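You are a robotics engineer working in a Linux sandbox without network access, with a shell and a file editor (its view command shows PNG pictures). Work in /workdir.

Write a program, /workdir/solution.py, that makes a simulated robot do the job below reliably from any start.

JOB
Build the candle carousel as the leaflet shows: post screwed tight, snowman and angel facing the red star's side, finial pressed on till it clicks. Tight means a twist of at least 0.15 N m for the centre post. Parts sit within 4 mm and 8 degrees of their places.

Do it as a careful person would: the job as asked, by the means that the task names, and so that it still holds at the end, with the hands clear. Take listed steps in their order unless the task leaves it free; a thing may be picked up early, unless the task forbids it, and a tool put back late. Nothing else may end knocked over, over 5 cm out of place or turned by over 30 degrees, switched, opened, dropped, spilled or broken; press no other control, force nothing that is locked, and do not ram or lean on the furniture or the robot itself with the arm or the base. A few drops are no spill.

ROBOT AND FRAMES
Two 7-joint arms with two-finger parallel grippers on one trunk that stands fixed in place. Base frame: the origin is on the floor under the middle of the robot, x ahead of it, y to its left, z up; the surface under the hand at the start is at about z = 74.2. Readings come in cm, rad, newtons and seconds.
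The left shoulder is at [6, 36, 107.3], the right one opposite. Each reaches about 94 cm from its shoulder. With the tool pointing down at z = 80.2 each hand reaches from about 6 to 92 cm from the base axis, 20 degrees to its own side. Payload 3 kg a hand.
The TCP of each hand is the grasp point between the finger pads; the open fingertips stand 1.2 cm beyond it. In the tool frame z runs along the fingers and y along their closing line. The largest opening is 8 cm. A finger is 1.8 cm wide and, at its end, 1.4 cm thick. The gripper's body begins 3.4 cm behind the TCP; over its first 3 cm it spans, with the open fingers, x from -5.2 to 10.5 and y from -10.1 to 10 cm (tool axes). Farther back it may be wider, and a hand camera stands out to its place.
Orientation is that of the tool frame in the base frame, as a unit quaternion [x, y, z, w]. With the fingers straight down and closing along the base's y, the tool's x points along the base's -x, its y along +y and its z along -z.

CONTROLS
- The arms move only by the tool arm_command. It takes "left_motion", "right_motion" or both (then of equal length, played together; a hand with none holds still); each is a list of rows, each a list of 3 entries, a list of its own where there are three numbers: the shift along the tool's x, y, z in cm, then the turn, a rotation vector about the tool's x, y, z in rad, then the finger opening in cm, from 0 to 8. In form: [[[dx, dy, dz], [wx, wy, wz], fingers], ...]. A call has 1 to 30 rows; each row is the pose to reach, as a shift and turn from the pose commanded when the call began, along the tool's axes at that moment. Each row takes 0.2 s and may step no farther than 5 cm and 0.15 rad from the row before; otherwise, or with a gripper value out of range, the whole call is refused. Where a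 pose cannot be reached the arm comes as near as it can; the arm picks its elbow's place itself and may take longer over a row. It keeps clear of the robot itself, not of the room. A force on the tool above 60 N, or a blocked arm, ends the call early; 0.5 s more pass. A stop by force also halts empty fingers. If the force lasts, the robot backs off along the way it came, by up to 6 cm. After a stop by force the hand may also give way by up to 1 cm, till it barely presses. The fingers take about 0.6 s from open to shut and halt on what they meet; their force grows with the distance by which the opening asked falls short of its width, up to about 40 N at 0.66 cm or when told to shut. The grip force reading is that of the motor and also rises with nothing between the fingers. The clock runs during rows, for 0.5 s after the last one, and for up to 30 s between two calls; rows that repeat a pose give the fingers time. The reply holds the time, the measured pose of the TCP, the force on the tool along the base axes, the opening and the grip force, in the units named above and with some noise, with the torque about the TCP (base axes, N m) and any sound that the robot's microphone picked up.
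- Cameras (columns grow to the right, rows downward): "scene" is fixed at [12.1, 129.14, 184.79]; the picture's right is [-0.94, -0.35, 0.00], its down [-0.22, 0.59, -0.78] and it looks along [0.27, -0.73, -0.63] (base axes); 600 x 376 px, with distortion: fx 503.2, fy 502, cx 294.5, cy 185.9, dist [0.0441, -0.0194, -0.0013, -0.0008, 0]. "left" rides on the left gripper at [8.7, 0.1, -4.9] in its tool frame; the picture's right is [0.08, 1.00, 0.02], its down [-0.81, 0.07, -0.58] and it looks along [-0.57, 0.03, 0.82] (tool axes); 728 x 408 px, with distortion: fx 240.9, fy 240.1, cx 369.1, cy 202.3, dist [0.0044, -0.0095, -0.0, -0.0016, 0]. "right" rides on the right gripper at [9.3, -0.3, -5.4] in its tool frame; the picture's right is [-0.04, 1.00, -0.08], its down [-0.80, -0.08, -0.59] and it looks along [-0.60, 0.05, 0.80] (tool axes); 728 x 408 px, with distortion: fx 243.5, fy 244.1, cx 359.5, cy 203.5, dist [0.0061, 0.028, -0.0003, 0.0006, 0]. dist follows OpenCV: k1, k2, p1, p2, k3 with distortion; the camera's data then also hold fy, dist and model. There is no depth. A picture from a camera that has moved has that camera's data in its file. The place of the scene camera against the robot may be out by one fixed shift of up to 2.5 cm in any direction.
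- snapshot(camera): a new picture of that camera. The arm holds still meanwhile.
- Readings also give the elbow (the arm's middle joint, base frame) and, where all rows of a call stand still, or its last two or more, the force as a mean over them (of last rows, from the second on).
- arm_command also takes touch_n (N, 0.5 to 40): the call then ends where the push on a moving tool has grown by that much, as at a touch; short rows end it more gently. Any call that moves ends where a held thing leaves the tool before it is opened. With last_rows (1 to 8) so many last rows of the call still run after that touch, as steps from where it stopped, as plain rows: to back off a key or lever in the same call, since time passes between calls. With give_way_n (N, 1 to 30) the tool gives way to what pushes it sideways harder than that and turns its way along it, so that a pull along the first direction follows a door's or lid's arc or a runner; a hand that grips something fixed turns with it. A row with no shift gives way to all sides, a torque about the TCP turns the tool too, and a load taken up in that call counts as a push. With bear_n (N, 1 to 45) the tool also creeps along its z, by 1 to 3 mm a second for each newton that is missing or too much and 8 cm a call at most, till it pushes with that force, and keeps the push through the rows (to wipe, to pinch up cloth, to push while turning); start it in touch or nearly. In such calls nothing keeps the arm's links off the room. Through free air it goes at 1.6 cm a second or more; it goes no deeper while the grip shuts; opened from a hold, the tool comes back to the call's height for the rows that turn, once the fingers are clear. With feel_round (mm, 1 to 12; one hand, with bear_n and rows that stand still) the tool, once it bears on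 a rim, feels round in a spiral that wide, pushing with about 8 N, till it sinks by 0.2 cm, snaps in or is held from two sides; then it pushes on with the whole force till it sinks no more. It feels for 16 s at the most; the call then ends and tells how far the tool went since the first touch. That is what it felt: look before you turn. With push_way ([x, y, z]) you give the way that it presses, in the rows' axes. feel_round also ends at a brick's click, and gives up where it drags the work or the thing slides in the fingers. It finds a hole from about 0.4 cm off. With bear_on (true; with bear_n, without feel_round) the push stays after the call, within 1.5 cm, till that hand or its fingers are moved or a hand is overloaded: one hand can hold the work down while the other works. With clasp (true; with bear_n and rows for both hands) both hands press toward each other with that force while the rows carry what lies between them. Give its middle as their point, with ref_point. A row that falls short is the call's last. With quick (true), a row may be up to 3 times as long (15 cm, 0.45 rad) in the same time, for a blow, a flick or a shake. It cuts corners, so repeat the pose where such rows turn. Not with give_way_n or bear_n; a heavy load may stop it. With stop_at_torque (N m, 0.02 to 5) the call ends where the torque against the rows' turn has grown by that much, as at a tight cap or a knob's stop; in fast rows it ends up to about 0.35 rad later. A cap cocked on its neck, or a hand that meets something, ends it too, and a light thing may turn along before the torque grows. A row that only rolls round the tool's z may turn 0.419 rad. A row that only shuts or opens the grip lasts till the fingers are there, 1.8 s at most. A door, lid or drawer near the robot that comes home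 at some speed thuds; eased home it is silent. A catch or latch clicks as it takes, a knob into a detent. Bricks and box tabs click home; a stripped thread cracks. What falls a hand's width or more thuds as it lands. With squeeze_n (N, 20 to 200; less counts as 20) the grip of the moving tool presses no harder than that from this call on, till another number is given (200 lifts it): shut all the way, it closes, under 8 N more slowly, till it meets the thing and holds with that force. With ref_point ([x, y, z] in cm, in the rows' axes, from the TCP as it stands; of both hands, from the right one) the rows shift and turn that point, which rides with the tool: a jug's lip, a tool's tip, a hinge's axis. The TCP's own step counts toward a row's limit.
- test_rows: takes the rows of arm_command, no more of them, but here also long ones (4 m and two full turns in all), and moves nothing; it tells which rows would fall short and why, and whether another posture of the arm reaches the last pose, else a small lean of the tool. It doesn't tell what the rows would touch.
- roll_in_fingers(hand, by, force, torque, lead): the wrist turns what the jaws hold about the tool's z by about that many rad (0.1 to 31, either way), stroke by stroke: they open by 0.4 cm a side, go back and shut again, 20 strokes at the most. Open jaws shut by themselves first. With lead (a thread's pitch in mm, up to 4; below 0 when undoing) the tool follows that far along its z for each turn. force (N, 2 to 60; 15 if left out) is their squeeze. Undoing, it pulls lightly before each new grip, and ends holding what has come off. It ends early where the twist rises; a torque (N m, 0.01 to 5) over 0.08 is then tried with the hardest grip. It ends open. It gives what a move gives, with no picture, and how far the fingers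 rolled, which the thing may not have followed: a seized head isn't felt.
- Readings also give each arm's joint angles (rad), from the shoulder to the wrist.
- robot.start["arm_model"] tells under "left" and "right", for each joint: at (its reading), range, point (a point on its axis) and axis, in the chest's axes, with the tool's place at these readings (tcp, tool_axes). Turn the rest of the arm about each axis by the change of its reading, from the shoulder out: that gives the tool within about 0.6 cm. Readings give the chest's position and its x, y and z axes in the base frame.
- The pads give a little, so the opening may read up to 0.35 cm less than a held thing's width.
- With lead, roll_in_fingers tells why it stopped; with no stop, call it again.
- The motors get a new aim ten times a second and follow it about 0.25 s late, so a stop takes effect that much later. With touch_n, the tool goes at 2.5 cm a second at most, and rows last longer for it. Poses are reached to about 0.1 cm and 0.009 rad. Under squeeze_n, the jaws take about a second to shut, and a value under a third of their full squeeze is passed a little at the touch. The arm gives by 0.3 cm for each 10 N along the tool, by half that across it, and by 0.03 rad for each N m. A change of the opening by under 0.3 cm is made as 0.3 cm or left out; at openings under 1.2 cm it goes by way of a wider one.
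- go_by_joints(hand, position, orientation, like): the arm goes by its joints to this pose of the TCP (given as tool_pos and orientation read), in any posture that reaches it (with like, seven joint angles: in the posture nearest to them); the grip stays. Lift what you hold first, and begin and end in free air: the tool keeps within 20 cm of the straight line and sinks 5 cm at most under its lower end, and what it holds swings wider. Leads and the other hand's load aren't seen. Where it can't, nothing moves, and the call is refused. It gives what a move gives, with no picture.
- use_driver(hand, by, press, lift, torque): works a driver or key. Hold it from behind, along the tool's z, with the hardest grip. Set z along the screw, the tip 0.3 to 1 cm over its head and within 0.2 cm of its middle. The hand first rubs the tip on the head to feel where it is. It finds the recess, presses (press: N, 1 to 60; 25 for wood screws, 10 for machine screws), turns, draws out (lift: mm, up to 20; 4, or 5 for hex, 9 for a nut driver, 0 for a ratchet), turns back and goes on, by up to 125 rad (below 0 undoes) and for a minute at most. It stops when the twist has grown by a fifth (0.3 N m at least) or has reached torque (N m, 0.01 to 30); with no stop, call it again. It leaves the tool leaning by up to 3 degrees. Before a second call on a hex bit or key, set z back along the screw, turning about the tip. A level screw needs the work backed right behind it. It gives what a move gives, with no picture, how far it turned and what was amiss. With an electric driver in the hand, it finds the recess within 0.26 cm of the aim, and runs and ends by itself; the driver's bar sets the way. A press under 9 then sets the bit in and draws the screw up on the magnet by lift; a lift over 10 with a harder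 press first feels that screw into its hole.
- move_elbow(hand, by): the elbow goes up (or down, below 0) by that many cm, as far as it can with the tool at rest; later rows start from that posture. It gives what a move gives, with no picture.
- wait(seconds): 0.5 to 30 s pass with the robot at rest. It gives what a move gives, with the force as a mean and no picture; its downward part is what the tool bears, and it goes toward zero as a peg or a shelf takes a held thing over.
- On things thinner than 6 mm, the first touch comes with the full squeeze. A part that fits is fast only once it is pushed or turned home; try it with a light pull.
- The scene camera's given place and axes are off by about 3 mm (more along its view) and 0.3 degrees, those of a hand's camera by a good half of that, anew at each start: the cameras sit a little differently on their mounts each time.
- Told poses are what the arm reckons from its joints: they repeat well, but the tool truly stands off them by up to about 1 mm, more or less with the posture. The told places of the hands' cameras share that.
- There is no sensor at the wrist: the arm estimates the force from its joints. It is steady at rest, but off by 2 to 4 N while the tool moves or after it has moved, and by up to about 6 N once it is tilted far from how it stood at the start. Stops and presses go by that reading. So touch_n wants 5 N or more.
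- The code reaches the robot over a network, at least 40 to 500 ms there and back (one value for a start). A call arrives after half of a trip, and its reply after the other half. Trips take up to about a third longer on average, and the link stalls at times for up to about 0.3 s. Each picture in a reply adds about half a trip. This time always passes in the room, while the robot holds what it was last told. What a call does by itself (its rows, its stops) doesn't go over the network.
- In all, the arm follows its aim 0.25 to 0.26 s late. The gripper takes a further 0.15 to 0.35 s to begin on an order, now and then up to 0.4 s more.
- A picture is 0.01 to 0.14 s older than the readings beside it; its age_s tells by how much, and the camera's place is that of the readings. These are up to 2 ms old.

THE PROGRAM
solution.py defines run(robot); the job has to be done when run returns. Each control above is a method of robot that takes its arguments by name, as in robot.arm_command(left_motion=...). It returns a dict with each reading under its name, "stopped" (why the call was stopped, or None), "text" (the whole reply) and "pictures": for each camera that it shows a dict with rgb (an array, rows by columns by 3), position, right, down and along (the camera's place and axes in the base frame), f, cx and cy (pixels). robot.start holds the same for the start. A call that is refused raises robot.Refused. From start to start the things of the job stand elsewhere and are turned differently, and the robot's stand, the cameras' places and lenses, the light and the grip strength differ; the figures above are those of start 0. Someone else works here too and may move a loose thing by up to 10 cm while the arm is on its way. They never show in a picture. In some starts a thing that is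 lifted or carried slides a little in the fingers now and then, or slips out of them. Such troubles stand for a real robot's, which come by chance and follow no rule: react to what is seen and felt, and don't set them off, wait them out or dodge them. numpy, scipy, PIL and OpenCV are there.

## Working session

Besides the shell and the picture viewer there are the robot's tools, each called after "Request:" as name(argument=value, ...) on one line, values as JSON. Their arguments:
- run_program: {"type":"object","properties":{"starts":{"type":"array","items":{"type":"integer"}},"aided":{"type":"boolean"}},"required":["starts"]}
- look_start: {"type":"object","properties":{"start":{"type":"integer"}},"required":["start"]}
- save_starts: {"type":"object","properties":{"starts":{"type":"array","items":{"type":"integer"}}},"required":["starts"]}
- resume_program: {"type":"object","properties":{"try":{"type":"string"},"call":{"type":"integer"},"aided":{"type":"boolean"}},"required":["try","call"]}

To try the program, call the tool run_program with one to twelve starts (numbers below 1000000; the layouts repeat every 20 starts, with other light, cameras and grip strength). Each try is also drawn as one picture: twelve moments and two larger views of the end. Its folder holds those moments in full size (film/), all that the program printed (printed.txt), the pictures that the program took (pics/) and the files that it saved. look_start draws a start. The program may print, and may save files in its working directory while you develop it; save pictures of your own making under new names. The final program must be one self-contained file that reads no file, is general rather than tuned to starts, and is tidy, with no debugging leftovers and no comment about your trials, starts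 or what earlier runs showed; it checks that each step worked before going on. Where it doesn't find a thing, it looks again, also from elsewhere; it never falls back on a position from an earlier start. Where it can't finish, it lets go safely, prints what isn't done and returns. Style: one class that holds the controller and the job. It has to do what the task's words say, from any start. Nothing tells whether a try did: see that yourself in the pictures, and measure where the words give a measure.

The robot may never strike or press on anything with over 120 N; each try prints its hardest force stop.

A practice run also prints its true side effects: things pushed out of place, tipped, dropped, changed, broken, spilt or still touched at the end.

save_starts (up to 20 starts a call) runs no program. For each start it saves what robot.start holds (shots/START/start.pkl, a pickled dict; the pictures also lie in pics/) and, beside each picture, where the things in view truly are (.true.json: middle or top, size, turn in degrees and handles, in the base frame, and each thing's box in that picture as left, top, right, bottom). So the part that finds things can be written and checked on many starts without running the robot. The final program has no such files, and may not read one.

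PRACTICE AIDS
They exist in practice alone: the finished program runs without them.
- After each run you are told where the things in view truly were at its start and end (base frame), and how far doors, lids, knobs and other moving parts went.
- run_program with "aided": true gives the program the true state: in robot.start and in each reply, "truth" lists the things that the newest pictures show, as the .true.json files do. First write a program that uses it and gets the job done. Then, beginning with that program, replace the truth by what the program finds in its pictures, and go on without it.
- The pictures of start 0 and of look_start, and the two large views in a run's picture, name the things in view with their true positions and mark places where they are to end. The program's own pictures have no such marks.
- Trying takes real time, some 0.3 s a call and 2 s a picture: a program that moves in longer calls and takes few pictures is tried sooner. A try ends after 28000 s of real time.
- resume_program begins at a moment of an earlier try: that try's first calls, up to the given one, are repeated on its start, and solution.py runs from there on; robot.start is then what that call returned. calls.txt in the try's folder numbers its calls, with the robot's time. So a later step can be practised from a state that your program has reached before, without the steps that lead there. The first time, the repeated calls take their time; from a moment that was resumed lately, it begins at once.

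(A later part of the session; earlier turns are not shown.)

View /workdir/runs/028_start1013/film.png

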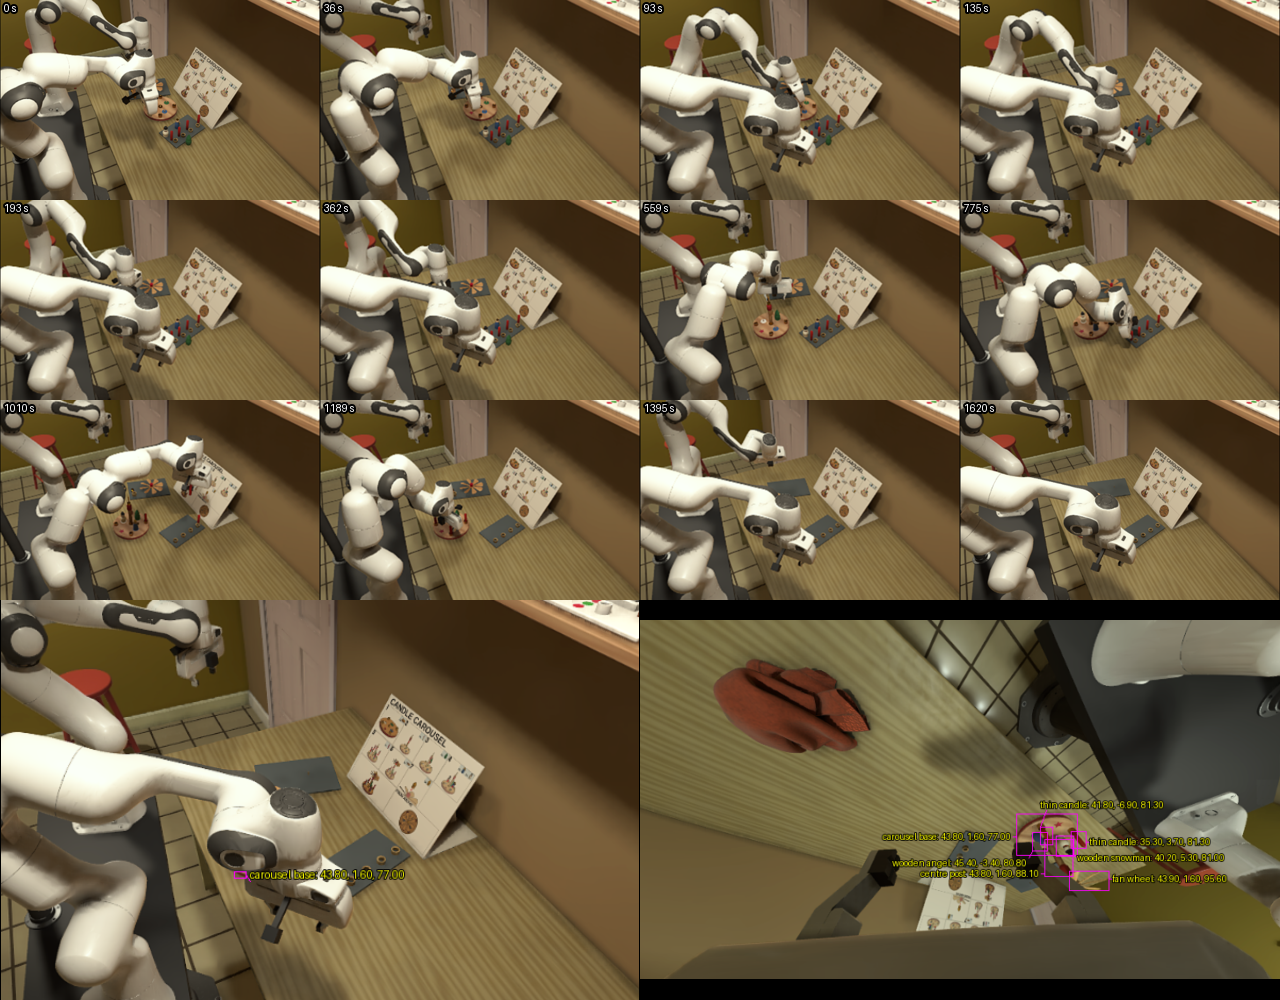

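```bash
cd /workdir && ls; ls dev | head -100; cat dev/build.py; wc -l dev/*.py | tail -80
```

```text
dev
pics
runs
shots
solution.py
src
start0
summ.py
a20.py
a26.py
a31.py
a36.py
blob.py
build.py
cam.py
data.py
deck.py
ed.py
fb.py
final_027.py
final_check.py
hooks.py
kin.py
labels.py
lastpics.py
lg.sh
lib0.py
lib1.py
lib2.py
mock.py
mock2.py
mont.py
pr.sh
scen.py
seats.py
sl.py
sum.py
t.py
tb.py
tclose.py
tface.py
tfin.py
track.py
tsurvey.py
import sys,glob
text=''.join(open(f).read() for f in sorted(glob.glob('/workdir/src/*.py')))
if 'final' in sys.argv:
    text=''.join(l for l in text.splitlines(True) if not l.rstrip().endswith('# DEV'))
    while '\n\n\n\n' in text: text=text.replace('\n\n\n\n','\n\n\n')
else:
    text+=open('/workdir/dev/hooks.py').read()
    for a in sys.argv[1:]: text+=open(a).read()
open('/workdir/solution.py','w').write(text)
compile(text,'solution.py','exec'); print(len(text.splitlines()),'lines')
    16 dev/a20.py
    13 dev/a26.py
     6 dev/a31.py
    13 dev/a36.py
     2 dev/blob.py
    10 dev/build.py
    28 dev/cam.py
     8 dev/data.py
    21 dev/deck.py
    10 dev/ed.py
     7 dev/fb.py
  1720 dev/final_027.py
    18 dev/final_check.py
    77 dev/hooks.py
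    41 dev/kin.py
    37 dev/labels.py
    14 dev/lastpics.py
    41 dev/lib0.py
    60 dev/lib1.py
   119 dev/lib2.py
    35 dev/mock.py
    15 dev/mock2.py
    16 dev/mont.py
    27 dev/scen.py
    15 dev/seats.py
    10 dev/sl.py
     8 dev/sum.py
    62 dev/t.py
    16 dev/tb.py
    21 dev/tclose.py
    13 dev/tface.py
    16 dev/tfin.py
     9 dev/track.py
    12 dev/tsurvey.py
  2536 total
```

```bash
cd /workdir && wc -l src/*.py && cat dev/hooks.py && sed -n 1,330p solution.py
```

```text
   12 src/00_head.py
  229 src/10_shapes.py
  139 src/15_arm.py
  510 src/20_vision.py
  864 src/30_builder.py
 1754 total


import pickle, time, traceback
np.set_printoptions(precision=2, suppress=True, linewidth=220)
DEV = SimpleNamespace(file=None, n=0, truth=[], calls=0, t0=time.time())


def log(bot, *words):
    if DEV.file is None:
        DEV.file = open("log.txt", "w")
    print("%4d %5.0f" % (DEV.calls, bot.state["t"]), *words, file=DEV.file, flush=True)


def log_call(bot, control, arguments):
    DEV.calls += 1
    DEV.truth = bot.state.get("truth", [])
    s = bot.state
    extra = [l[:150] for l in s["text"].split("\n") if not l.startswith(("left_", "right_", "chest", "t:", "left j", "right j", "stops so far")) and "as much as was asked" not in l]
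    if extra:
        log(bot, "   .", control, *extra)


def true_of(kind, near):
    ts = [t for t in DEV.truth if t["name"].split()[-1].replace("wheel", "fan") == kind]
    return min(ts, key=lambda t: np.linalg.norm(t["centre"] - near), default=None)


def yaws(bot):
    return [t["yaw"] for t in (true_of("post", np.zeros(3)), true_of("base", np.zeros(3))) if t]


def slim(bot):
    return {k: v for k, v in bot.state.items() if k.startswith(("left_", "right_")) or k == "t"}


def world(bot):
    return {k: v for k, v in vars(bot).items() if k not in ("robot", "state", "holds", "relief", "bare", "arms")} | {"state": slim(bot)}


def log_view(bot, view, reply):
    DEV.calls += 1
    DEV.truth = reply.get("truth", [])
    view.n = DEV.calls
    p = dict(reply["pictures"][view.hand]); p.pop("rgb")
    with open("views.pkl", "ab") as f:
        pickle.dump(dict(n=view.n, hand=view.hand, picture=p, pose=bot.pose(view.hand), opening=bot.opening(view.hand), truth=DEV.truth, world=world(bot)), f)


def log_fit(bot, tag, thing, views):
    if thing is None:
        return log(bot, tag, "None")
    t = true_of(thing.kind, middle_of(thing))
    tilt = np.degrees(np.arccos(thing.rot[2, 2].clip(-1, 1)))
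    yaw = np.degrees(heading(thing.rot[:, 0]))
    text = "%s %s %s t%.0f" % (tag, thing.kind, middle_of(thing), tilt) + (" y%.1f" % yaw if thing.faced else "")
    text += "".join(" %s%.2f" % (k[0], getattr(thing, k)) for k in ("match", "paint", "certainty") if hasattr(thing, k))
    if t:
        text += " | err %s t%d" % (middle_of(thing) - t["centre"], t["tilt"])
        if thing.faced and t["tilt"] < 20:
            text += " dy%.1f" % np.degrees(wrapped(np.radians(yaw - t["yaw"])))
    log(bot, "  ", text)


def log_stage(bot):
    with open("stage_%d.pkl" % DEV.calls, "wb") as f:
        pickle.dump({k: v for k, v in vars(bot).items() if k not in ("robot", "state", "holds")} | {"state": slim(bot)}, f)
    log(bot, "STAGE", len(bot.done), "real %.0f cpu %.0f" % (time.time() - DEV.t0, time.process_time()))


def dev_run(robot):
    DEV.file, DEV.calls, DEV.t0 = None, 0, time.time()
    bot = CarouselBuilder(robot)
    try:
        bot.build()
    except Exception:
        print(traceback.format_exc()[-900:])
    log_stage(bot)
"""Builds the candle carousel. Lengths are in cm; the parts' drawings are for a base 20 cm across."""
import itertools
from types import SimpleNamespace

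import cv2
import numpy as np
from scipy import ndimage
from scipy.spatial.transform import Rotation

UP = np.array([0.0, 0.0, 1.0])
DOWN = np.diag([-1.0, 1.0, -1.0])
SIDE, OTHER = {"left": 1, "right": -1}, {"left": "right", "right": "left"}

# Turned bodies, foot first, piece by piece: colour and (height, radius) points.
PROFILES = {
    "base": [("wood", [(0, 10), (0.65, 10)]), ("red", [(0.65, 10.02), (1.65, 10.02)]),
             ("wood", [(1.65, 10), (2.1, 10), (2.3, 9.8)]), ("brass", [(2.3, 1.3), (2.75, 1.3)]),
             ("brass", [(2.75, 0.38), (3.9, 0.38)])],
    "post": [("wood", [(0, 0.9), (9.4, 0.9)]), ("red", [(9.4, 0.9), (9.9, 1.3), (13.1, 1.3), (13.6, 0.9)]),
             ("brass", [(13.6, 0.9), (14.9, 0.9)]), ("brass", [(14.9, 0.25), (19, 0.25)])],
    "tree": [("green", [(0, 1.35), (1.1, 1.35)]), ("green", [(1.1, 1.6), (2.4, 1.6), (3.4, 1.0)]),
             ("green", [(3.45, 1.27), (4.3, 1.27), (5.3, 0.6)]), ("green", [(5.35, 0.85), (7, 0.05)])],
    "angel": [("blue", [(0, 1.3), (1.5, 1.3), (2.7, 1.25), (3.8, 1.0), (4.5, 0.65)]),
              ("wood", [(4.5, 0.6), (5.0, 0.9), (5.6, 0.9), (5.9, 0.7)]), ("brass", [(5.9, 0.75), (6.2, 0.75)])],
    "snowman": [("white", [(0, 1.3), (1, 1.3), (1.8, 1.55), (2.7, 1.55), (3.5, 0.9)]),
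                ("red", [(3.5, 0.9), (3.85, 0.9)]), ("white", [(3.85, 0.8), (4.2, 1.05), (5.1, 1.05), (5.4, 0.8)]),
                ("black", [(5.4, 1.13), (5.6, 1.13)]), ("black", [(5.6, 0.73), (6.6, 0.73)])],
    "candle": [("red", [(0, 0.7), (6.4, 0.7), (7, 0.25)])],
    "fan": [("wood", [(0, 1.6), (0.9, 1.6)]), ("red", [(0.9, 1.05), (2.8, 1.05)])],
    "finial": [("brass", [(0, 0.8), (1.3, 0.8)]), ("brass", [(1.3, 0.85), (1.6, 1.03), (1.9, 1.03), (3.4, 0.05)])],
}
DECK = 2.3
PEGS = {"tree": (0, 5.2), "angel": (4.73, -1.15), "snowman": (-4.73, -1.15)}
PEG_TOP, STUD_TOP, CUP_TOP, BOSS_TOP = 3.5, 3.9, 3.8, 2.75
CUPS = [(5.8, 5.8), (-5.8, 5.8), (-5.8, -5.8), (5.8, -5.8)]
STAR = (0, -7.0)
WING = [(0, 4.3), (1.85, 5.1), (1.28, 3.0), (0.6, 3.0)]
WING_Y, WING_HALF = 1.06, 0.11
FACE = [(0, -1.15, 4.6), (0, -1.25, 4.6), (0, -1.35, 4.6), (0, -1.58, 2.05), (0, -1.57, 2.75), (0.35, -1.02, 4.9), (-0.35, -1.02, 4.9)]
COLOURS = ["red", "green", "blue", "white", "black", "brass", "wood", "board"]
# First guesses for board, deck and table: log brightness against the table, log red over green, log yellow over blue.
PALETTE = np.array([(-0.5, 0.04, 0.09), (-0.1, 0.3, 0.62), (0, 0.26, 0.46)])
# The colour by which a part is first spotted, and its height on the part.
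KEYS = {"post": ("red", 11.5), "tree": ("green", 2.8), "angel": ("blue", 2.0), "snowman": ("white", 2.2),
        "candle": ("red", 3.4), "fan": ("red", 1.9), "finial": ("brass", 1.4)}
# How much of its paint a good picture shows of a part whose colours are hard to tell from the room's.
FULL_PAINT = {"base": 0.35, "angel": 0.3, "snowman": 0.25, "finial": 0.4}
LEAST_MATCH, LEAST_BASE_MATCH = 0.33, 0.22
# The angles from upright at which each part can lie on a flat top.
LYING = {"post": [1.54], "tree": [1.72], "angel": [1.62], "snowman": [1.71], "candle": [1.57], "fan": [], "finial": [1.47, 2.18]}


def unit(v):
    return v / np.maximum(np.linalg.norm(v, axis=-1, keepdims=True), 1e-9)


def turn(vector):
    return Rotation.from_rotvec(vector).as_matrix()


def spun(angle):
    return turn(np.multiply.outer(angle, UP))


def wrapped(angle):
    return (angle + np.pi) % (2 * np.pi) - np.pi


def heading(v):
    return np.arctan2(v[..., 1], v[..., 0])


def swing(a, b):
    """The shortest rotation that takes direction a to direction b."""
    normal = np.cross(a, b)
    return turn(unit(normal) * np.arctan2(np.linalg.norm(normal, axis=-1), np.sum(a * b, -1))[..., None])


def rays(count, shift=0.0):
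    a = (np.arange(count) + shift) * 2 * np.pi / count
    return np.stack([np.cos(a), np.sin(a), 0 * a], 1)


def lathe(colour, profile, around=24, step=0.25):
    """Skin samples of a turned piece, as rows of place, normal and colour."""
    rows = []
    for (z0, r0), (z1, r1) in zip(profile, profile[1:]):
        length = np.hypot(z1 - z0, r1 - r0)
        count = max(1, round(length / step))
        for f in (np.arange(count) + 0.5) / count:
            out = rays(around, 0.618 * len(rows))
            place = out * (r0 + f * (r1 - r0)) + UP * (z0 + f * (z1 - z0))
            normal = (out * (z1 - z0) - UP * (r1 - r0)) / length
            rows.append(np.c_[place, normal, np.full(around, COLOURS.index(colour))])
    return np.vstack(rows)


def patch(colour, places, normal):
    return np.array([[*place, *normal, COLOURS.index(colour)] for place in places], float)


def ring(colour, z, r):
    """Samples of a round edge, as rows of place, tangent and the colour that ends there."""
    out = rays(int(22 * r ** 0.7))
    return np.c_[out * r + UP * z, np.cross(UP, out), np.full(len(out), COLOURS.index(colour))]


def seam(colour, corners, step=0.2):
    rows = []
    for a, b in zip(np.array(corners, float), np.array(corners, float)[1:]):
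        count = max(2, round(np.linalg.norm(b - a) / step))
        rows += [np.r_[a + (b - a) * k / count, unit(b - a), COLOURS.index(colour)] for k in range(1, count)]
    return np.array(rows)


def put(rows, place, rot=np.eye(3)):
    return np.c_[rows[:, :3] @ rot.T + place, rows[:, 3:6] @ rot.T, rows[:, 6:]]


def drawing(kind):
    """A part's model: the skin and edges of its turned body, and those of the marks that tell its facing."""
    pieces = PROFILES[kind]
    around, step = {"base": (48, 0.5), "post": (28, 0.4)}.get(kind, (28, 0.2))
    skin = [lathe(colour, points, around, step) for colour, points in pieces]
    ends = {p: colour for colour, points in sorted(pieces, key=lambda piece: -COLOURS.index(piece[0]))
            for p in (points[0], points[-1])}
    edges = [ring(colour, z, r) for (z, r), colour in ends.items() if r > 0.2]
    marks, lines = [np.zeros((0, 7))], [np.zeros((0, 7))]
    if kind == "base":
        for name, peg in PEGS.items():
            marks.append(patch(PROFILES[name][0][0], np.r_[rays(8) * 0.9, rays(12) * 1.25] + (*peg, DECK), UP))
            lines.append(put(ring(PROFILES[name][0][0], DECK, 1.6), (*peg, 0)))
        for cup in CUPS:
            lines += [put(ring("brass", z, r), (*cup, 0)) for z, r in ((CUP_TOP, 1.17), (DECK, 1.17))]
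            marks.append(put(lathe("brass", [(DECK, 1.17), (CUP_TOP, 1.17)], step=0.4), (*cup, 0)))
        star = rays(10, 2.5) * np.tile([1.6, 0.66], 5)[:, None]
        marks.append(patch("red", np.r_[star * 0.3, star * 0.6] + (*STAR, DECK), UP))
        lines.append(seam("red", np.r_[star, star[:1]] + (*STAR, DECK), 0.3))
    if kind == "angel":
        for sign, face in itertools.product((1, -1), (1, -1)):
            spots = [(0.3, 3.6), (0.4, 4.1), (0.8, 3.3), (0.8, 3.8), (0.9, 4.4), (1.1, 3.2), (1.25, 3.7), (1.4, 4.2), (1.6, 4.8)]
            marks.append(patch("brass", [(sign * x, WING_Y + WING_HALF * face, z) for x, z in spots], (0, face, 0)))
        lines += [seam("brass", [(sign * x, WING_Y, z) for x, z in WING]) for sign in (1, -1)]
    if kind == "snowman":
        marks.append(put(lathe("red", [(1.05, 0.17), (1.55, 0.02)], 12, 0.08), UP * 4.6, turn([np.pi / 2, 0, 0])))
    z, r = np.array([p for _, points in pieces for p in points], float).T
    plain = COLOURS.index("brass" if kind == "base" else "wood")
    painted = [rows for rows in (marks[1:] if kind == "base" else skin) if rows[0, 6] != plain]
    paint = [rows[(np.arange(90 // len(painted)) * 0.618 % 1 * len(rows)).astype(int)] for rows in painted]
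    return SimpleNamespace(paint=np.vstack(paint), skin=np.vstack(skin), edges=np.vstack(edges), marks=np.vstack(marks),
                           lines=np.vstack(lines), z=z + 1e-6 * np.arange(len(z)), r=r, height=z[-1])


MODELS = {kind: drawing(kind) for kind in PROFILES}


def thing_at(kind, foot, rot, scale, faced=False):
    """A part in the room; faced says that its turn about its own axis is known."""
    return SimpleNamespace(kind=kind, foot=np.array(foot, float), rot=rot, scale=scale, faced=faced or kind == "base")


def on(thing, points):
    return np.asarray(points, float) * thing.scale @ thing.rot.T + thing.foot


def balls_of(thing, step=0.7):
    """Balls (x, y, z, radius) that fill a part."""
    model = MODELS[thing.kind]
    z = np.linspace(0.5, model.height - 0.4, round(model.height / step))
    rows = np.c_[np.outer(z, UP), np.interp(z, model.z, model.r)]
    if thing.kind == "base":
        rows = np.array([(*cup, CUP_TOP - 0.7, 1.35) for cup in CUPS] + [(0, 0, BOSS_TOP - 0.6, 1.4)]
                        + [(*peg, PEG_TOP - 0.3, 0.4) for peg in PEGS.values()] + [(0, 0, STUD_TOP - 0.3, 0.45)])
    if thing.kind == "fan":
        blades = np.vstack([rays(round(5 * r)) * r for r in (7.3, 6.0, 4.6, 3.0)]) + 0.6 * UP
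        rows = np.r_[rows, np.c_[blades, np.full(len(blades), 0.95)]]
    if thing.kind == "angel":
        tips = np.array([(x * sign, WING_Y, z) for x, z in ((1.45, 4.6), (1.0, 3.5)) for sign in (1, -1)])
        rows = np.r_[rows, np.c_[tips, np.full(4, 0.65)] if thing.faced else [(0, 0, 4.5, 2.15)]]
    return np.c_[on(thing, rows[:, :3]), rows[:, 3] * thing.scale]


def bulk_of(thing):
    """Balls for all that a carried thing may touch with; the base's plate is otherwise part of the ground."""
    plate = np.r_[rays(36) * 8.9, rays(18) * 5.5, rays(6) * 2] + DECK / 2 * UP
    extra = np.c_[on(thing, plate), np.full(len(plate), 1.2 * thing.scale)]
    return np.r_[balls_of(thing), extra[:len(plate) * (thing.kind == "base")]]


def all_balls(things):
    return np.vstack([np.zeros((0, 4))] + [balls_of(thing) for thing in things])


def screens(things):
    """Balls for what these things hide from a camera."""
    return all_balls([thing for thing in things if thing.kind != "base"])


def ball_gaps(points, balls):
    return (np.linalg.norm(points[..., None, :] - balls[:, :3], axis=-1) - balls[:, 3]).min(-1, initial=99)


def middle_of(thing):
    return on(thing, UP * MODELS[thing.kind].height / 2)


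def stands(thing):
    return thing.rot[2, 2] > 0.95


def moved(thing, place, rot):
    return thing_at(thing.kind, rot @ thing.foot + place, rot @ thing.rot, thing.scale, thing.faced)


def levelled(thing):
    """The same pose of a round part, with its y axis level."""
    axis = thing.rot[:, 2]
    rot = spun(heading(axis)) @ turn([0, np.arccos(axis[2].clip(-1, 1)), 0])
    return SimpleNamespace(**{**vars(thing), "rot": rot})


def inclined(thing, tilt):
    """A round part turned about its middle till its axis is at this angle from upright."""
    rot = spun(heading(thing.rot[:, 2])) @ turn([0, tilt, 0])
    return thing_at(thing.kind, middle_of(thing) - rot[:, 2] * MODELS[thing.kind].height * thing.scale / 2, rot, thing.scale)


def resting(kind, spot, rot, scale, faced):
    """A part in this attitude, with its lowest point level with the spot and its middle above it."""
    thing = thing_at(kind, (0, 0, 0), rot, scale, faced)
    lowest = on(thing, np.r_[MODELS[kind].skin, MODELS[kind].edges][:, :3])[:, 2].min()
    return moved(thing, spot - (*middle_of(thing)[:2], lowest), np.eye(3))


def apart(a, b):
    return np.linalg.norm(middle_of(a) - middle_of(b))


def overlaps(thing, others):
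    """Whether a thing would be mostly inside the others."""
    return np.median(ball_gaps(balls_of(thing)[:, :3], all_balls([other for other in others if other.kind != "fan"]))) < 0.42


def hand_boxes(opening, lens):
    """The hand as boxes in the tool frame (low corner, high corner); the first six are the fingers."""
    w, (x, y, z) = opening / 2, lens
    finger = [((-0.9, w, -0.6), (0.9, w + 1.45, 1.2)), ((-1.0, w + 0.25, -1.8), (1.0, w + 2.1, -0.6)),
              ((-1.05, w + 0.6, -3.4), (1.05, w + 2.7, -1.8))]
    mirrored = [((a[0], -b[1], a[2]), (b[0], -a[1], b[2])) for a, b in finger]
    body = [((-2.3, -10.3, -7), (2.3, 10.3, -3.4)), ((-3.2, -10.3, -11), (3.2, 10.3, -7)),
            ((-5.3, -1.9, -8.3), (0, 1.9, -4.2)), ((x - 1.7, y - 1.9, z - 3.3), (x + 2.5, y + 1.9, z + 0.8)),
            ((2, -1.3, -10.4), (x, 1.3, -6)), ((-4.6, -9.6, -16), (4.6, 9.6, -10.7))]
    return np.array(finger + mirrored + body)


def box_points(boxes, counts=(2, 2, 2)):
    shares = np.array(list(itertools.product(*(np.linspace(0, 1, count) for count in counts))))
    return boxes[:, :1] + (boxes[:, 1:] - boxes[:, :1]) * shares


def box_gaps(points, boxes):
    """The distance from each point to the nearest box, below zero inside."""
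    best = np.full(points.shape[:-1], np.inf, np.float32)
    xyz = np.ascontiguousarray(np.moveaxis(points, -1, 0), np.float32)
    for low, high in boxes.astype(np.float32):
        x, y, z = (np.abs(xyz[k] - (low[k] + high[k]) / 2) - (high[k] - low[k]) / 2 for k in range(3))
        outside = np.sqrt(np.maximum(x, 0) ** 2 + np.maximum(y, 0) ** 2 + np.maximum(z, 0) ** 2)
        best = np.minimum(best, outside + np.minimum(np.maximum(np.maximum(x, y), z), 0))
    return best


def new_arm(start, hand):
    model, chest, origin = start["arm_model"][hand], np.array(start["chest axes"]), np.array(start["chest position"])
    return SimpleNamespace(side=SIDE[hand], at=np.array(model["at"]), limits=np.array(model["range"]).T,
                           points=model["point"] @ chest + origin, axes=unit(model["axis"] @ chest),
                           tcp=model["tcp"] @ chest + origin, rot=(model["tool_axes"] @ chest).T)


def forward(arm, angles):
    """For rows of joint angles: the tool's places and rotations, and the joints' places and axes."""
    rot, shift = np.tile(np.eye(3), (len(angles), 1, 1)), np.zeros((len(angles), 3))
    points, axes = [], []
    for point, axis, change in zip(arm.points, arm.axes, (angles - arm.at).T):
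        points.append(rot @ point + shift)
        axes.append(rot @ axis)
        rot = rot @ turn(np.outer(change, axis))
        shift = points[-1] - rot @ point
    return rot @ arm.tcp + shift, rot @ arm.rot, np.stack(points, 1), np.stack(axes, 1)


def postures(arm, places, rots, near=None):
    """Elbow-up joint angles for these tool poses, and their room to the joint limits (below zero: out of reach)."""
    azimuth = heading(places - 20.7 * rots[:, :, 2] - arm.points[0])
    twist = np.arctan2(-rots[:, 1, 0] - rots[:, 0, 1], rots[:, 1, 1] - rots[:, 0, 0])
    angles = np.tile([0, 0.2, 0, 2.0, 0, 0.9, 0], (len(places), 1))
    angles[:, 0] = -arm.side * azimuth
    angles[:, 6] = wrapped(arm.side * (twist - azimuth) + np.pi / 4) - np.pi / 4
    angles, (low, high) = angles if near is None else near, arm.limits
    for remaining in range(40, 0, -1):
        place, rot, points, axes = forward(arm, angles)
        slope = np.concatenate([np.cross(axes, place[:, None] - points) / 30, axes], 2)
        error = np.c_[(places - place) / 30, Rotation.from_matrix(rots @ rot.transpose(0, 2, 1)).as_rotvec()]
        wish = 0.8 * ((low + 0.5 - angles).clip(0) - (angles - high + 0.5).clip(0)) - angles * [0, 0, 0.25, 0, 0.03, 0, 0]
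        wish *= remaining > 6
        rest = error - np.einsum("nj,njk->nk", wish, slope)
        step = wish + (slope @ np.linalg.solve(slope.transpose(0, 2, 1) @ slope + 1e-3 * np.eye(6), rest[..., None]))[..., 0]
        angles = angles + step / np.maximum(1, np.abs(step).max(1, keepdims=True) / 0.3)
        angles[:, 3] = angles[:, 3].clip(0.6)
    room = np.minimum(np.minimum(angles - low, high - angles).min(1), np.minimum((angles[:, 3] - 0.58) / 2, 0.8 - np.abs(angles[:, 2])))
    return angles, np.where(np.linalg.norm(error, axis=1) < 0.003, room, -1)


def link_balls(arm, angles):
    """Balls (x, y, z, radius) round the wrist, forearm and elbow, for rows of joint angles."""
    place, rot, points, axes = forward(arm, angles)
    wrist, elbow, back = points[:, 5], points[:, 3], -rot[:, :, 2]
    forearm, sideways = axes[:, 4] * arm.side, axes[:, 5]
    balls = [(place + 19 * back, 5.2), (place + 24 * back, 5.2), ((wrist + points[:, 6]) / 2, 6), (wrist, 6.3)]
    balls += [(wrist + along * forearm + aside * sideways, 6) for along in (0, 7, 14) for aside in (-6, 6)]
    balls += [(wrist + 21 * forearm, 7.5), (wrist + 29 * forearm, 7.5), (elbow, 11)]
    return np.stack([np.c_[centre, np.full(len(angles), radius)] for centre, radius in balls], 1)


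def hand_gaps(places, rots, openings, lens, balls, ground):
    """For rows of tool poses: how far the fingers, and the rest of the hand, keep from the balls and the ground."""
    boxes, half = hand_boxes(0, lens), np.broadcast_to(openings, len(places))[:, None] / 2
    near = (balls[:, :3] > places.min(0) - 24).all(1) & (balls[:, :3] < places.max(0) + 24).all(1)
    local, radii = (balls[near, :3] - places[:, None]) @ rots, balls[near, 3]
    body = (box_gaps(local, boxes[6:]) - radii).min(1, initial=9)
    local[..., 1] = np.abs(local[..., 1]) - half
```

```bash
cd /workdir && sed -n 330,700p solution.py
```

```text
    local[..., 1] = np.abs(local[..., 1]) - half
    fingers = (box_gaps(local, boxes[:3]) - radii).min(1, initial=9)

    def height(points):
        points = points @ rots.transpose(0, 2, 1) + places[:, None]
        return (points[..., 2] - ground(points)).min(1)

    tips = box_points(boxes[:6], (3, 3, 2)).reshape(-1, 3)
    tips = tips + half[..., None] * np.sign(tips[:, 1:2] + np.repeat([1e-6, -1e-6], len(tips) // 2)[:, None]) * (0, 1, 0)
    return np.minimum(fingers, height(tips)), np.minimum(body, height(box_points(boxes[6:], (2, 6, 2)).reshape(-1, 3)))


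def link_gaps(arm, angles, balls, ground):
    """For rows of joint angles: how far the arm keeps from the balls and the ground."""
    gaps = [np.minimum(ball_gaps(link[:, :3], balls), link[:, 2] - ground(link[:, :3])) - link[:, 3]
            for link in link_balls(arm, angles).transpose(1, 0, 2)]
    return np.min(gaps, 0)


# Where a part can be held, as (height, radius); the best place first.
GRIPS = {"base": [(3.6, 0.38)], "post": [(17.0, 0.25), (11.5, 1.3), (7.5, 0.9)], "tree": [(3.9, 1.27), (1.75, 1.6)],
         "angel": [(2.1, 1.28), (1.3, 1.3), (5.3, 0.9)], "snowman": [(2.25, 1.55), (4.7, 1.09), (6.3, 0.73)],
         "candle": [(4.2, 0.7), (5.4, 0.7), (2.8, 0.7)], "fan": [(2.3, 1.05)], "finial": [(1.75, 1.03)]}
# Where on the pads that place may lie, in the tool frame.
PAD_SPOTS = np.array([(0, 0, 0), (0, 0, 0.65), (0.45, 0, 0.5), (-0.45, 0, 0.5), (0.5, 0, 0.8), (-0.5, 0, 0.8)])
LEANS = np.radians([0] + [sign * lean for lean in (15, 25, 35, 42, 50, 60, 70, 80, 90, 105, 125) for sign in (1, -1)])
SPINS = spun(np.radians(np.arange(0, 360, 15)))


def holds_of(kind, scale, lens):
    """All ways to hold a part, as tool poses in its frame, by place, by lean from its axis and by spin about it."""
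    model, part = MODELS[kind], thing_at(kind, (0, 0, 0), np.eye(3), scale, True)
    points = np.r_[model.skin[::3], model.edges, model.marks, model.lines][:, :3] * scale
    if kind == "fan":
        points = np.r_[points, [ball[:3] + ball[3] * UP for ball in balls_of(part) if ball[:2].any()]]
    rots = SPINS @ turn(np.outer(LEANS, (0, -1, 0)))[:, None] @ DOWN
    ways = list(itertools.product(enumerate(GRIPS[kind]), PAD_SPOTS))
    shape, spins = (len(ways), *rots.shape[:2]), slice(None if kind in ("angel", "snowman") else 1)
    holds = SimpleNamespace(rots=rots, places=np.zeros((*shape, 3)), width=np.zeros(shape), opening=np.zeros(shape),
                            merit=np.zeros(shape))
    for k, ((rank, (height, radius)), spot) in enumerate(ways):
        holds.places[k], holds.width[k] = height * scale * UP - rots @ spot, 2 * radius * scale
        local = (points - holds.places[k, :, spins, None]) @ rots[:, spins]
        boxes = hand_boxes(2 * radius * scale, lens)
        between = (np.abs(local[..., 0]) < 1.25) & (local[..., 2] < 1.3)
        holds.opening[k] = 2 * (np.abs(local[..., 1]) * between).max(-1).clip(radius * scale) + 1.2
        fits = box_gaps(local, boxes[:6] + [(-0.18, 0, 0), (0.18, 0, 0.22)]).min(-1) > -0.06
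        fits &= box_gaps(local, boxes[6:]).min(-1) > 0.3
        merit = -0.3 * rank - 0.4 * np.linalg.norm(spot) ** 2 - (0.3 * np.abs(LEANS) + 3 * (-0.6 - LEANS).clip(0))[:, None]
        holds.merit[k] = np.where(fits, merit, -np.inf)
    return holds


def project(view, points):
    c = (points - view.place).astype(np.float32) @ view.axes.T.astype(np.float32)
    depth = np.maximum(c[..., 2], 0.01)
    x, y = np.clip(c[..., 0] / depth, -3, 3), np.clip(c[..., 1] / depth, -3, 3)
    k1, k2, p1, p2, k3 = view.dist
    r2 = x * x + y * y
    gain = 1 + r2 * (k1 + r2 * (k2 + r2 * k3))
    u = view.fx * (x * gain + 2 * p1 * x * y + p2 * (r2 + 2 * x * x)) + view.cx
    v = view.fy * (y * gain + p1 * (r2 + 2 * y * y) + 2 * p2 * x * y) + view.cy
    return np.stack([np.where(r2 < view.field, u, -99), v], -1).astype(np.float32)


def pick_up(image, pixels):
    """The image's values at these pixels, zero outside it."""
    flat = pixels.reshape(-1, 2).astype(np.float32)
    grid = np.pad(flat, ((0, 1024 - len(flat) % 1024), (0, 0))).reshape(-1, 1024, 2)
    values = cv2.remap(image, grid, None, cv2.INTER_LINEAR)
    return values.reshape(-1, *image.shape[2:])[:len(flat)].reshape(pixels.shape[:-1] + image.shape[2:])


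def exposed(model, points, eye):
    """Which points of a model its own body doesn't hide from the eye."""
    way = points[:, None] + unit(eye - points)[:, None] * np.geomspace(0.15, 7, 16)[:, None]
    radius = np.interp(way[..., 2], model.z, model.r, left=0, right=0)
    return (np.hypot(way[..., 0], way[..., 1]) > radius - 0.05).all(1)


def behind(eye, points, balls):
    way, centres = points - eye, balls[:, :3] - eye
    along = unit(way) @ centres.T
    near = (centres ** 2).sum(1) - along ** 2 < balls[:, 3] ** 2
    return (near & (along > 0) & (along < np.linalg.norm(way, axis=1)[:, None])).any(1)


def unhidden(view, points, balls):
    """Which points lie in the picture, behind neither the fingers nor one of the balls."""
    seen = pick_up(view.open, project(view, points)) > 0.99
    return seen & ~behind(view.place, points, balls) if len(balls) else seen


def outline(thing, view, balls):
    """The points at which a thing shows an edge in this view, the direction across each edge, and its colour."""
    model = MODELS[thing.kind]
    eye = (view.place - thing.foot) @ thing.rot / thing.scale
    skin = np.r_[model.skin, model.marks] if thing.kind == "base" else model.skin
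    edges = np.r_[model.edges, model.lines] if thing.faced else model.edges.copy()
    wings = edges[len(model.edges):]
    if thing.kind == "angel":
        outward = np.cross(wings[:, 3:6], (0, 1, 0)) * np.sign(wings[:, :1])
        wings[:, 1] -= WING_HALF * np.sign(((eye - wings[:, :3]) * outward).sum(1) * (eye[1] - WING_Y))
    edges[:, 3:6] = np.cross(edges[:, 3:6], unit(eye - edges[:, :3]))
    rows = np.r_[skin[np.abs((unit(eye - skin[:, :3]) * skin[:, 3:6]).sum(1)) < 0.12], edges]
    rows = rows[exposed(model, rows[:, :3], eye) & (np.linalg.norm(rows[:, 3:6], axis=1) > 0.4)]
    rows = rows[unhidden(view, on(thing, rows[:, :3]), balls)]
    cells = np.round(unit(rows[:, :3] - eye) * np.linalg.norm(eye) / 0.2) @ (1, 1e3, 1e6)
    rows = rows[np.unique(cells, return_index=True)[1]]
    return on(thing, rows[:, :3]), unit(rows[:, 3:6]) @ thing.rot.T, rows[:, 6].astype(int)


def edge_offsets(view, points, across, colours, reach):
    """How far across each point the picture shows its edge, how sure that is (0 to 1), and a pixel's size there."""
    def contrast(step):
        return np.linalg.norm(pick_up(view.tones, spots + step) - pick_up(view.tones, spots - step), axis=2)

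    centre = project(view, points)
    way = (project(view, points + 0.1 * across) - centre) * 10
    along = (project(view, points + 0.1 * np.cross(across, unit(points - view.place))) - centre) * 10
    pixel = 1 / np.linalg.norm(way, axis=1).clip(1, 200)
    width, steps = np.maximum(reach, pixel), np.linspace(-2.5, 2.5, 27, dtype=np.float32)
    spots = centre[:, None] + way[:, None] * (width[:, None] * steps)[..., None]
    span = np.maximum(pixel, 0.15 * width).clip(0.05)[:, None, None]
    half = way[:, None] * span
    strength = (contrast(half) - contrast(along[:, None] * span)).clip(0) / (pick_up(view.tones, spots)[..., 0].mean(1)[:, None] + 20)
    (ahead, seen), (back, also) = (share_in(view, spots + 2.5 * side, colours[:, None]) for side in (half, -half))
    strength *= seen * also * np.exp(-steps ** 2 / 8) * (0.4 + 0.6 * np.minimum(1, 3 * np.abs(ahead - back)))
    peak = strength.max(1, keepdims=True) + 1e-6
    weight = (strength / peak) ** 6 + 1e-9
    offset = weight @ steps / weight.sum(1)
    sure = peak[:, 0] ** 2 / (peak[:, 0] ** 2 + 0.05 ** 2) * (weight @ np.exp(-steps ** 2 / 2)) / weight.sum(1)
    return offset * width, sure, pixel


def fit(thing, views, balls, freedom, reaches=(0.3, 0.3, 0.2, 0.15, 0.1, 0.07, 0.05)):
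    """Draws a thing's outline onto the edges in the views.

    Each row of freedom is a likely error of the first guess: shift, turn about its middle, and growth.
    """
    thing = SimpleNamespace(**vars(thing))
    used = np.zeros(len(freedom))
    for reach in reaches:
        middle = middle_of(thing)
        matrix, pull = np.eye(len(freedom)), -used
        for view in views:
            points, across, colours = outline(thing, view, balls)
            offset, sure, pixel = edge_offsets(view, points, across, colours, reach)
            arm = points - middle
            slope = np.c_[across, np.cross(arm, across), (arm * across).sum(1)] @ freedom.T
            weighted = slope.T * sure / (pixel ** 2 + 0.07 ** 2)
            matrix, pull = matrix + weighted @ slope, pull + weighted @ offset * 1.2
        amounts = np.linalg.solve(matrix, pull)
        used += amounts
        step = amounts @ freedom
        thing.foot = middle + step[:3] + turn(step[3:6]) @ (thing.foot - middle) * (1 + step[6])
        thing.rot, thing.scale = turn(step[3:6]) @ thing.rot, thing.scale * (1 + step[6])
    return thing


def remount(view, error):
    """Corrects a view for its camera's mounting error: a shift and a turn in the camera's own axes."""
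    view.place = view.place + error[:3] @ view.axes
    view.axes = turn(error[3:]).T @ view.axes


def calibrate(base, views):
    """Fits the base and both cameras' mounting errors to the views; returns the base and the errors."""
    spread = np.r_[1, 1, 1, 0.1, 0.05, np.tile([0.12, 0.12, 0.2, 0.0025, 0.0025, 0.0025], 2)]
    errors = np.zeros((2, 6))
    for reach in (0.3, 0.3, 0.2, 0.2, 0.15, 0.1, 0.1, 0.07, 0.07, 0.07):
        matrix, pull = np.diag(6 / spread ** 2), -6 * np.r_[np.zeros(5), errors.ravel()] / spread ** 2
        for view in views:
            view, k = SimpleNamespace(**vars(view)), list(SIDE).index(view.hand)
            remount(view, errors[k])
            points, across, colours = outline(base, view, [])
            offset, sure, pixel = edge_offsets(view, points, across, colours, reach)
            arm, slope = points - base.foot, np.zeros((len(points), 17))
            slope[:, :5] = np.c_[across, np.cross(arm, across)[:, 2], (arm * across).sum(1)]
            slope[:, 5 + 6 * k:11 + 6 * k] = -np.c_[across @ view.axes.T, np.cross(points - view.place, across) @ view.axes.T]
            weighted = slope.T * sure / (pixel ** 2 + 0.07 ** 2)
            matrix, pull = matrix + weighted @ slope, pull + weighted @ offset * 1.2
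        step = np.linalg.solve(matrix, pull)
        base = thing_at("base", base.foot + step[:3], spun(step[3]) @ base.rot, base.scale * (1 + step[4]))
        errors += step[5:].reshape(2, 6)
    return base, dict(zip(SIDE, errors))


def new_view(picture, hand, tool_place, tool_rot, opening):
    """A hand camera's picture, with its log colours and a mask of what the hand itself doesn't cover."""
    k1, k2, _, _, k3 = dist = [float(k) for k in picture["dist"]]
    r2 = np.linspace(0, 7, 71)
    folded = r2[1 + r2 * (3 * k1 + r2 * (5 * k2 + r2 * 7 * k3)) < 0.4]
    smooth = cv2.GaussianBlur(picture["rgb"].astype(np.float32), (0, 0), 0.7)
    opponents = np.float32([[0.33, 1, 0.5], [0.34, -1, 0.5], [0.33, 0, -1]])
    view = SimpleNamespace(hand=hand, place=np.array(picture["position"], float),
                           axes=np.array([picture["right"], picture["down"], picture["along"]], float),
                           fx=float(picture["f"]), fy=float(picture["fy"]), cx=float(picture["cx"]),
                           cy=float(picture["cy"]), dist=dist, field=min(folded, default=7.0),
                           tones=smooth @ opponents, shades=np.log(smooth + 7) @ opponents,
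                           open=np.zeros(smooth.shape[:2], np.float32))
    view.open[3:-3, 3:-3] = 1
    boxes = hand_boxes(opening, (view.place - tool_place) @ tool_rot)[:7] + [[(-0.15,) * 3, (0.15,) * 3]]
    for box in box_points(boxes):
        border = np.linspace(box[:, None], box, 9).reshape(-1, 3)
        pixels = project(view, border @ tool_rot.T + tool_place)
        cv2.fillConvexPoly(view.open, cv2.convexHull(pixels[pixels[:, 0] != -99].astype(np.int32)), 0)
    return view


def shades_at(view, points):
    return pick_up(view.shades, project(view, points[unhidden(view, points, [])]))


def ramp(values, none, full):
    return ((values - none) / (full - none)).clip(0, 1)


def classify(view, palette, table_points):
    """Gives each pixel its likeness to each colour. Shade, lit by the table, is warmer; glints in brass count as brass."""
    table = shades_at(view, table_points)
    view.level = np.percentile(table[:, 0] if len(table) > 20 else view.shades[..., 0], 60)
    board, (_, deck, table) = palette[0], (palette - palette[0]).astype(np.float32)
    light, redness, yellowness = np.moveaxis(view.shades - np.float32(board + (view.level, 0, 0)), 2, 0)
    warm = yellowness / deck[2]
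    tan = (redness * table[1] + yellowness * table[2]) / (table[1:] @ table[1:])
    tinge = redness - deck[1] * np.minimum(warm, 0.6 + 0.4 * warm)
    cast = (table[1] - deck[1] * table[2] / deck[2]) * tan.clip(0, 1.3)
    red, green = ramp(tinge - cast.clip(0), 0.1, 0.32), ramp(cast.clip(None, 0) - tinge, 0.05, 0.2) * ramp(redness, 0.16, 0.04)
    plain, yellow = 1 - red - green, yellowness + 0.25 * (light - deck[0]).clip(-1.2, 0)
    around = cv2.morphologyEx(cv2.blur(yellow, (9, 9)), cv2.MORPH_OPEN, np.ones((45, 45)))
    brass = (1 - green - ramp(tinge - cast.clip(0), 0.17, 0.4)) * ramp(yellow - around.clip(0.9 * deck[2]), 0.08, 0.3)
    brass = cv2.morphologyEx(brass, cv2.MORPH_CLOSE, cv2.getStructuringElement(cv2.MORPH_ELLIPSE, (9, 9)))
    shares = [red, green, plain * ramp(warm + 0.6 * light.clip(-0.8, 0), 0, -0.7),
              plain * ramp(tan, 1, 0.6) * ramp(light + tan, 0.1, 0.5), plain * ramp(light, -0.3, -0.9) * ramp(warm, 1.5, 0.9),
              brass, plain * ramp(tan, 0.4, 0.8) * (1 - brass), plain * ramp(np.abs(tan), 0.45, 0.2) * ramp(light, 0.5, 0.25)]
    view.shares = (255 * np.stack(shares, 2)).astype(np.uint8)


def learnt_palette(views, base):
    """The palette as one camera shows it, from the base and the table and boards round it."""
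    def shades(points):
        return np.vstack([shades_at(view, points) - (view.level, 0, 0) for view in views])

    white = np.median(shades(on(base, rays(12) + (*PEGS["snowman"], DECK))), 0)
    deck = np.median(shades(on(base, np.r_[rays(20) * 2.6, rays(30) * 9.3] + DECK * UP)), 0)
    table = np.median(shades(base.foot + lattice(range(-30, -14, 2), range(-40, 40, 2), [0]).reshape(-1, 3)), 0)
    beside = shades(base.foot + lattice(range(-14, 8), range(-36, 36), [0.9]).reshape(-1, 3))
    board = white - (0.75, 0.05, 0.09)
    return np.array([np.median(np.r_[[board], beside[(np.abs(beside - board) < (0.4, 0.1, 0.13)).all(1)]], 0), deck, table])


def share_in(view, pixels, colours):
    """How much of the given colours the view shows at these pixels, and whether it shows them at all."""
    u = (pixels[..., 0] + 0.5).clip(0, view.open.shape[1] - 1).astype(int)
    v = (pixels[..., 1] + 0.5).clip(0, view.open.shape[0] - 1).astype(int)
    return view.shares[v, u, colours] * view.open[v, u] / 255, view.open[v, u]


def share_at(view, points, colours):
    return share_in(view, project(view, points), colours)


def mean_share(views, points, *colours):
    """How much of these colours the views show at each point, on average."""
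    total, count = 0, 0.25 * np.sqrt(len(views))
    for view in views:
        share, seen = share_at(view, points[..., None, :], [COLOURS.index(colour) for colour in colours])
        total, count = total + share.sum(-1), count + seen[..., 0]
    return total / count


def lattice(xs, ys, zs):
    return np.stack(np.meshgrid(xs, ys, zs, indexing="ij"), -1).astype(np.float32)


def paint_match(kind, feet, rots, scale, views, contour=0.0):
    """For each pose, how much of the part's paint the views show where it would be, less what shows beside it.

    With contour, any change of shade across its contour counts too, by that weight.
    """
    paint = MODELS[kind].paint
    colours = paint[:, 6].astype(int)
    points = (rots @ paint[:, :3].T).transpose(0, 2, 1) * np.reshape(scale, (-1, 1, 1)) + feet[:, None]
    normals = (rots @ paint[:, 3:6].T).transpose(0, 2, 1)
    total, count = 0, 1e-6
    for view in views:
        cosine = np.einsum("nj,njk->nk", unit(view.place - points.mean(1)), rots) @ paint[:, 3:6].T
        facing, grazing = (cosine - 0.1).clip(0, 0.4), (0.45 - np.abs(cosine)).clip(0)
        facing /= facing.sum(1, keepdims=True) + 3
        share, seen = share_at(view, points, colours)
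        total, count = total + (share * facing).sum(1), count + ((seen + 0.05) * facing).sum(1)
        if kind != "base":
            outer = project(view, points + 0.4 * normals)
            rim = -0.8 * share_in(view, outer, colours)[0]
            if contour:
                change = pick_up(view.shades, outer) - pick_up(view.shades, project(view, points - 0.25 * normals))
                rim += contour * seen * np.minimum(1, np.abs(change) @ np.float32([1, 2, 1.5]))
            total = total + (rim * grazing).sum(1) / (grazing.sum(1) + 0.1) * facing.sum(1)
    return total / count


def edge_match(thing, views, balls):
    """The share of a thing's outline that lies on an edge in the views."""
    sure = np.concatenate([edge_offsets(view, *outline(thing, view, balls), 0.1)[1] for view in views])
    return sure.sum() / (len(sure) + 20)


def climb(score, starts, spread, rounds=6, count=80):
    """The parameters with the best score, by random steps that shrink, and that score."""
    random, pool = np.random.default_rng(0), np.array(starts, float)
    for k in range(rounds + 1):
        scores = score(pool)
        best = pool[np.argsort(-scores)[:8]]
        steps = random.normal(size=(count, len(spread))) * spread * 0.7 ** k
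        pool = np.r_[best, best[random.integers(len(best), size=count)] + steps]
    return best[0], scores.max()


def peaks(values, points, count, least, spacing):
    values, points, found = values.ravel(), points.reshape(-1, 3), []
    values, points = values[values > least], points[values > least]
    while len(values) and len(found) < count:
        found.append(points[values.argmax()].astype(float))
        far = np.linalg.norm((points - found[-1]) * (1, 1, 0.4), axis=1) > spacing
        values, points = values[far], points[far]
    return found


def find_base(views, balls, heights, last=None):
    """The base by its coloured discs, its star and its edges, or None; last is where it was seen before."""
    def score(poses):
        stray = np.abs(poses[:, 2] - poses[:, 2].clip(min(heights) - 0.7, max(heights) + 0.7))
        return paint_match("base", poses[:, :3], spun(poses[:, 3]), poses[:, 4].clip(0.88, 1.12), views) - stray

    free, scale = last is None, last.scale if last else 1
    points = lattice(np.arange(25, 95, 0.6), np.arange(-45, 50, 0.6), np.add(heights, DECK))
    yaws = np.radians(np.arange(0, 360, 8))
    feet, found = [np.tile(last.foot, (len(yaws), 1))] if last else [], []
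    for kind in ("angel", "tree"):
        share = ndimage.uniform_filter(mean_share(views, points, KEYS[kind][0]), (3, 3, 1))
        seeds = peaks(share - ndimage.uniform_filter(share, (13, 13, 1)), points, 10, 0.1, 1.2)
        feet += [seed - spun(yaws) @ (*PEGS[kind], DECK) * scale for seed in seeds]
    guesses = [np.c_[rows[:, :2], rows[:, 2].clip(min(heights), max(heights)), yaws, np.full(len(yaws), scale)] for rows in feet]
    for starts in sorted(guesses, key=lambda rows: -score(rows).max())[:5]:
        pose, paint = climb(score, starts, [0.5, 0.5, 0.4 * free, 0.08, 0.03 * free], 7, 120)
        if paint > 0.22:
            base = fit(thing_at("base", pose[:3], spun(pose[3]), pose[4]), views, balls,
                       np.diag([1, 1, free, 0, 0, 0.1, 0.05 * free]), (0.5, 0.5, 0.4, 0.3, 0.3, 0.2, 0.2, 0.1, 0.1))
            found += [base] * bool(rated(base, views, balls).match > LEAST_BASE_MATCH + 0.08)
    return max(found, key=lambda base: base.match * base.paint, default=None)


def freedom_of(thing, shift, tilt, spin=0.0):
    """Likely errors of a part's pose, for fit."""
    turns = np.c_[np.zeros((3, 3)), thing.rot.T * [[tilt], [tilt], [spin]], np.zeros(3)]
    return np.r_[np.eye(7)[:3] * shift, turns]


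def reversed_part(thing):
    key = UP * KEYS[thing.kind][1]
    return thing_at(thing.kind, on(thing, 2 * key), thing.rot @ DOWN, thing.scale)


def rated(thing, views, balls):
    """Marks a part with how well the views bear it out, from 0 to 1."""
    thing.paint = paint_match(thing.kind, thing.foot[None], thing.rot[None], thing.scale, views)[0]
    thing.match = edge_match(thing, views, balls) * np.clip(thing.paint / FULL_PAINT.get(thing.kind, 0.55), 0, 1) ** 0.7
    return thing
```

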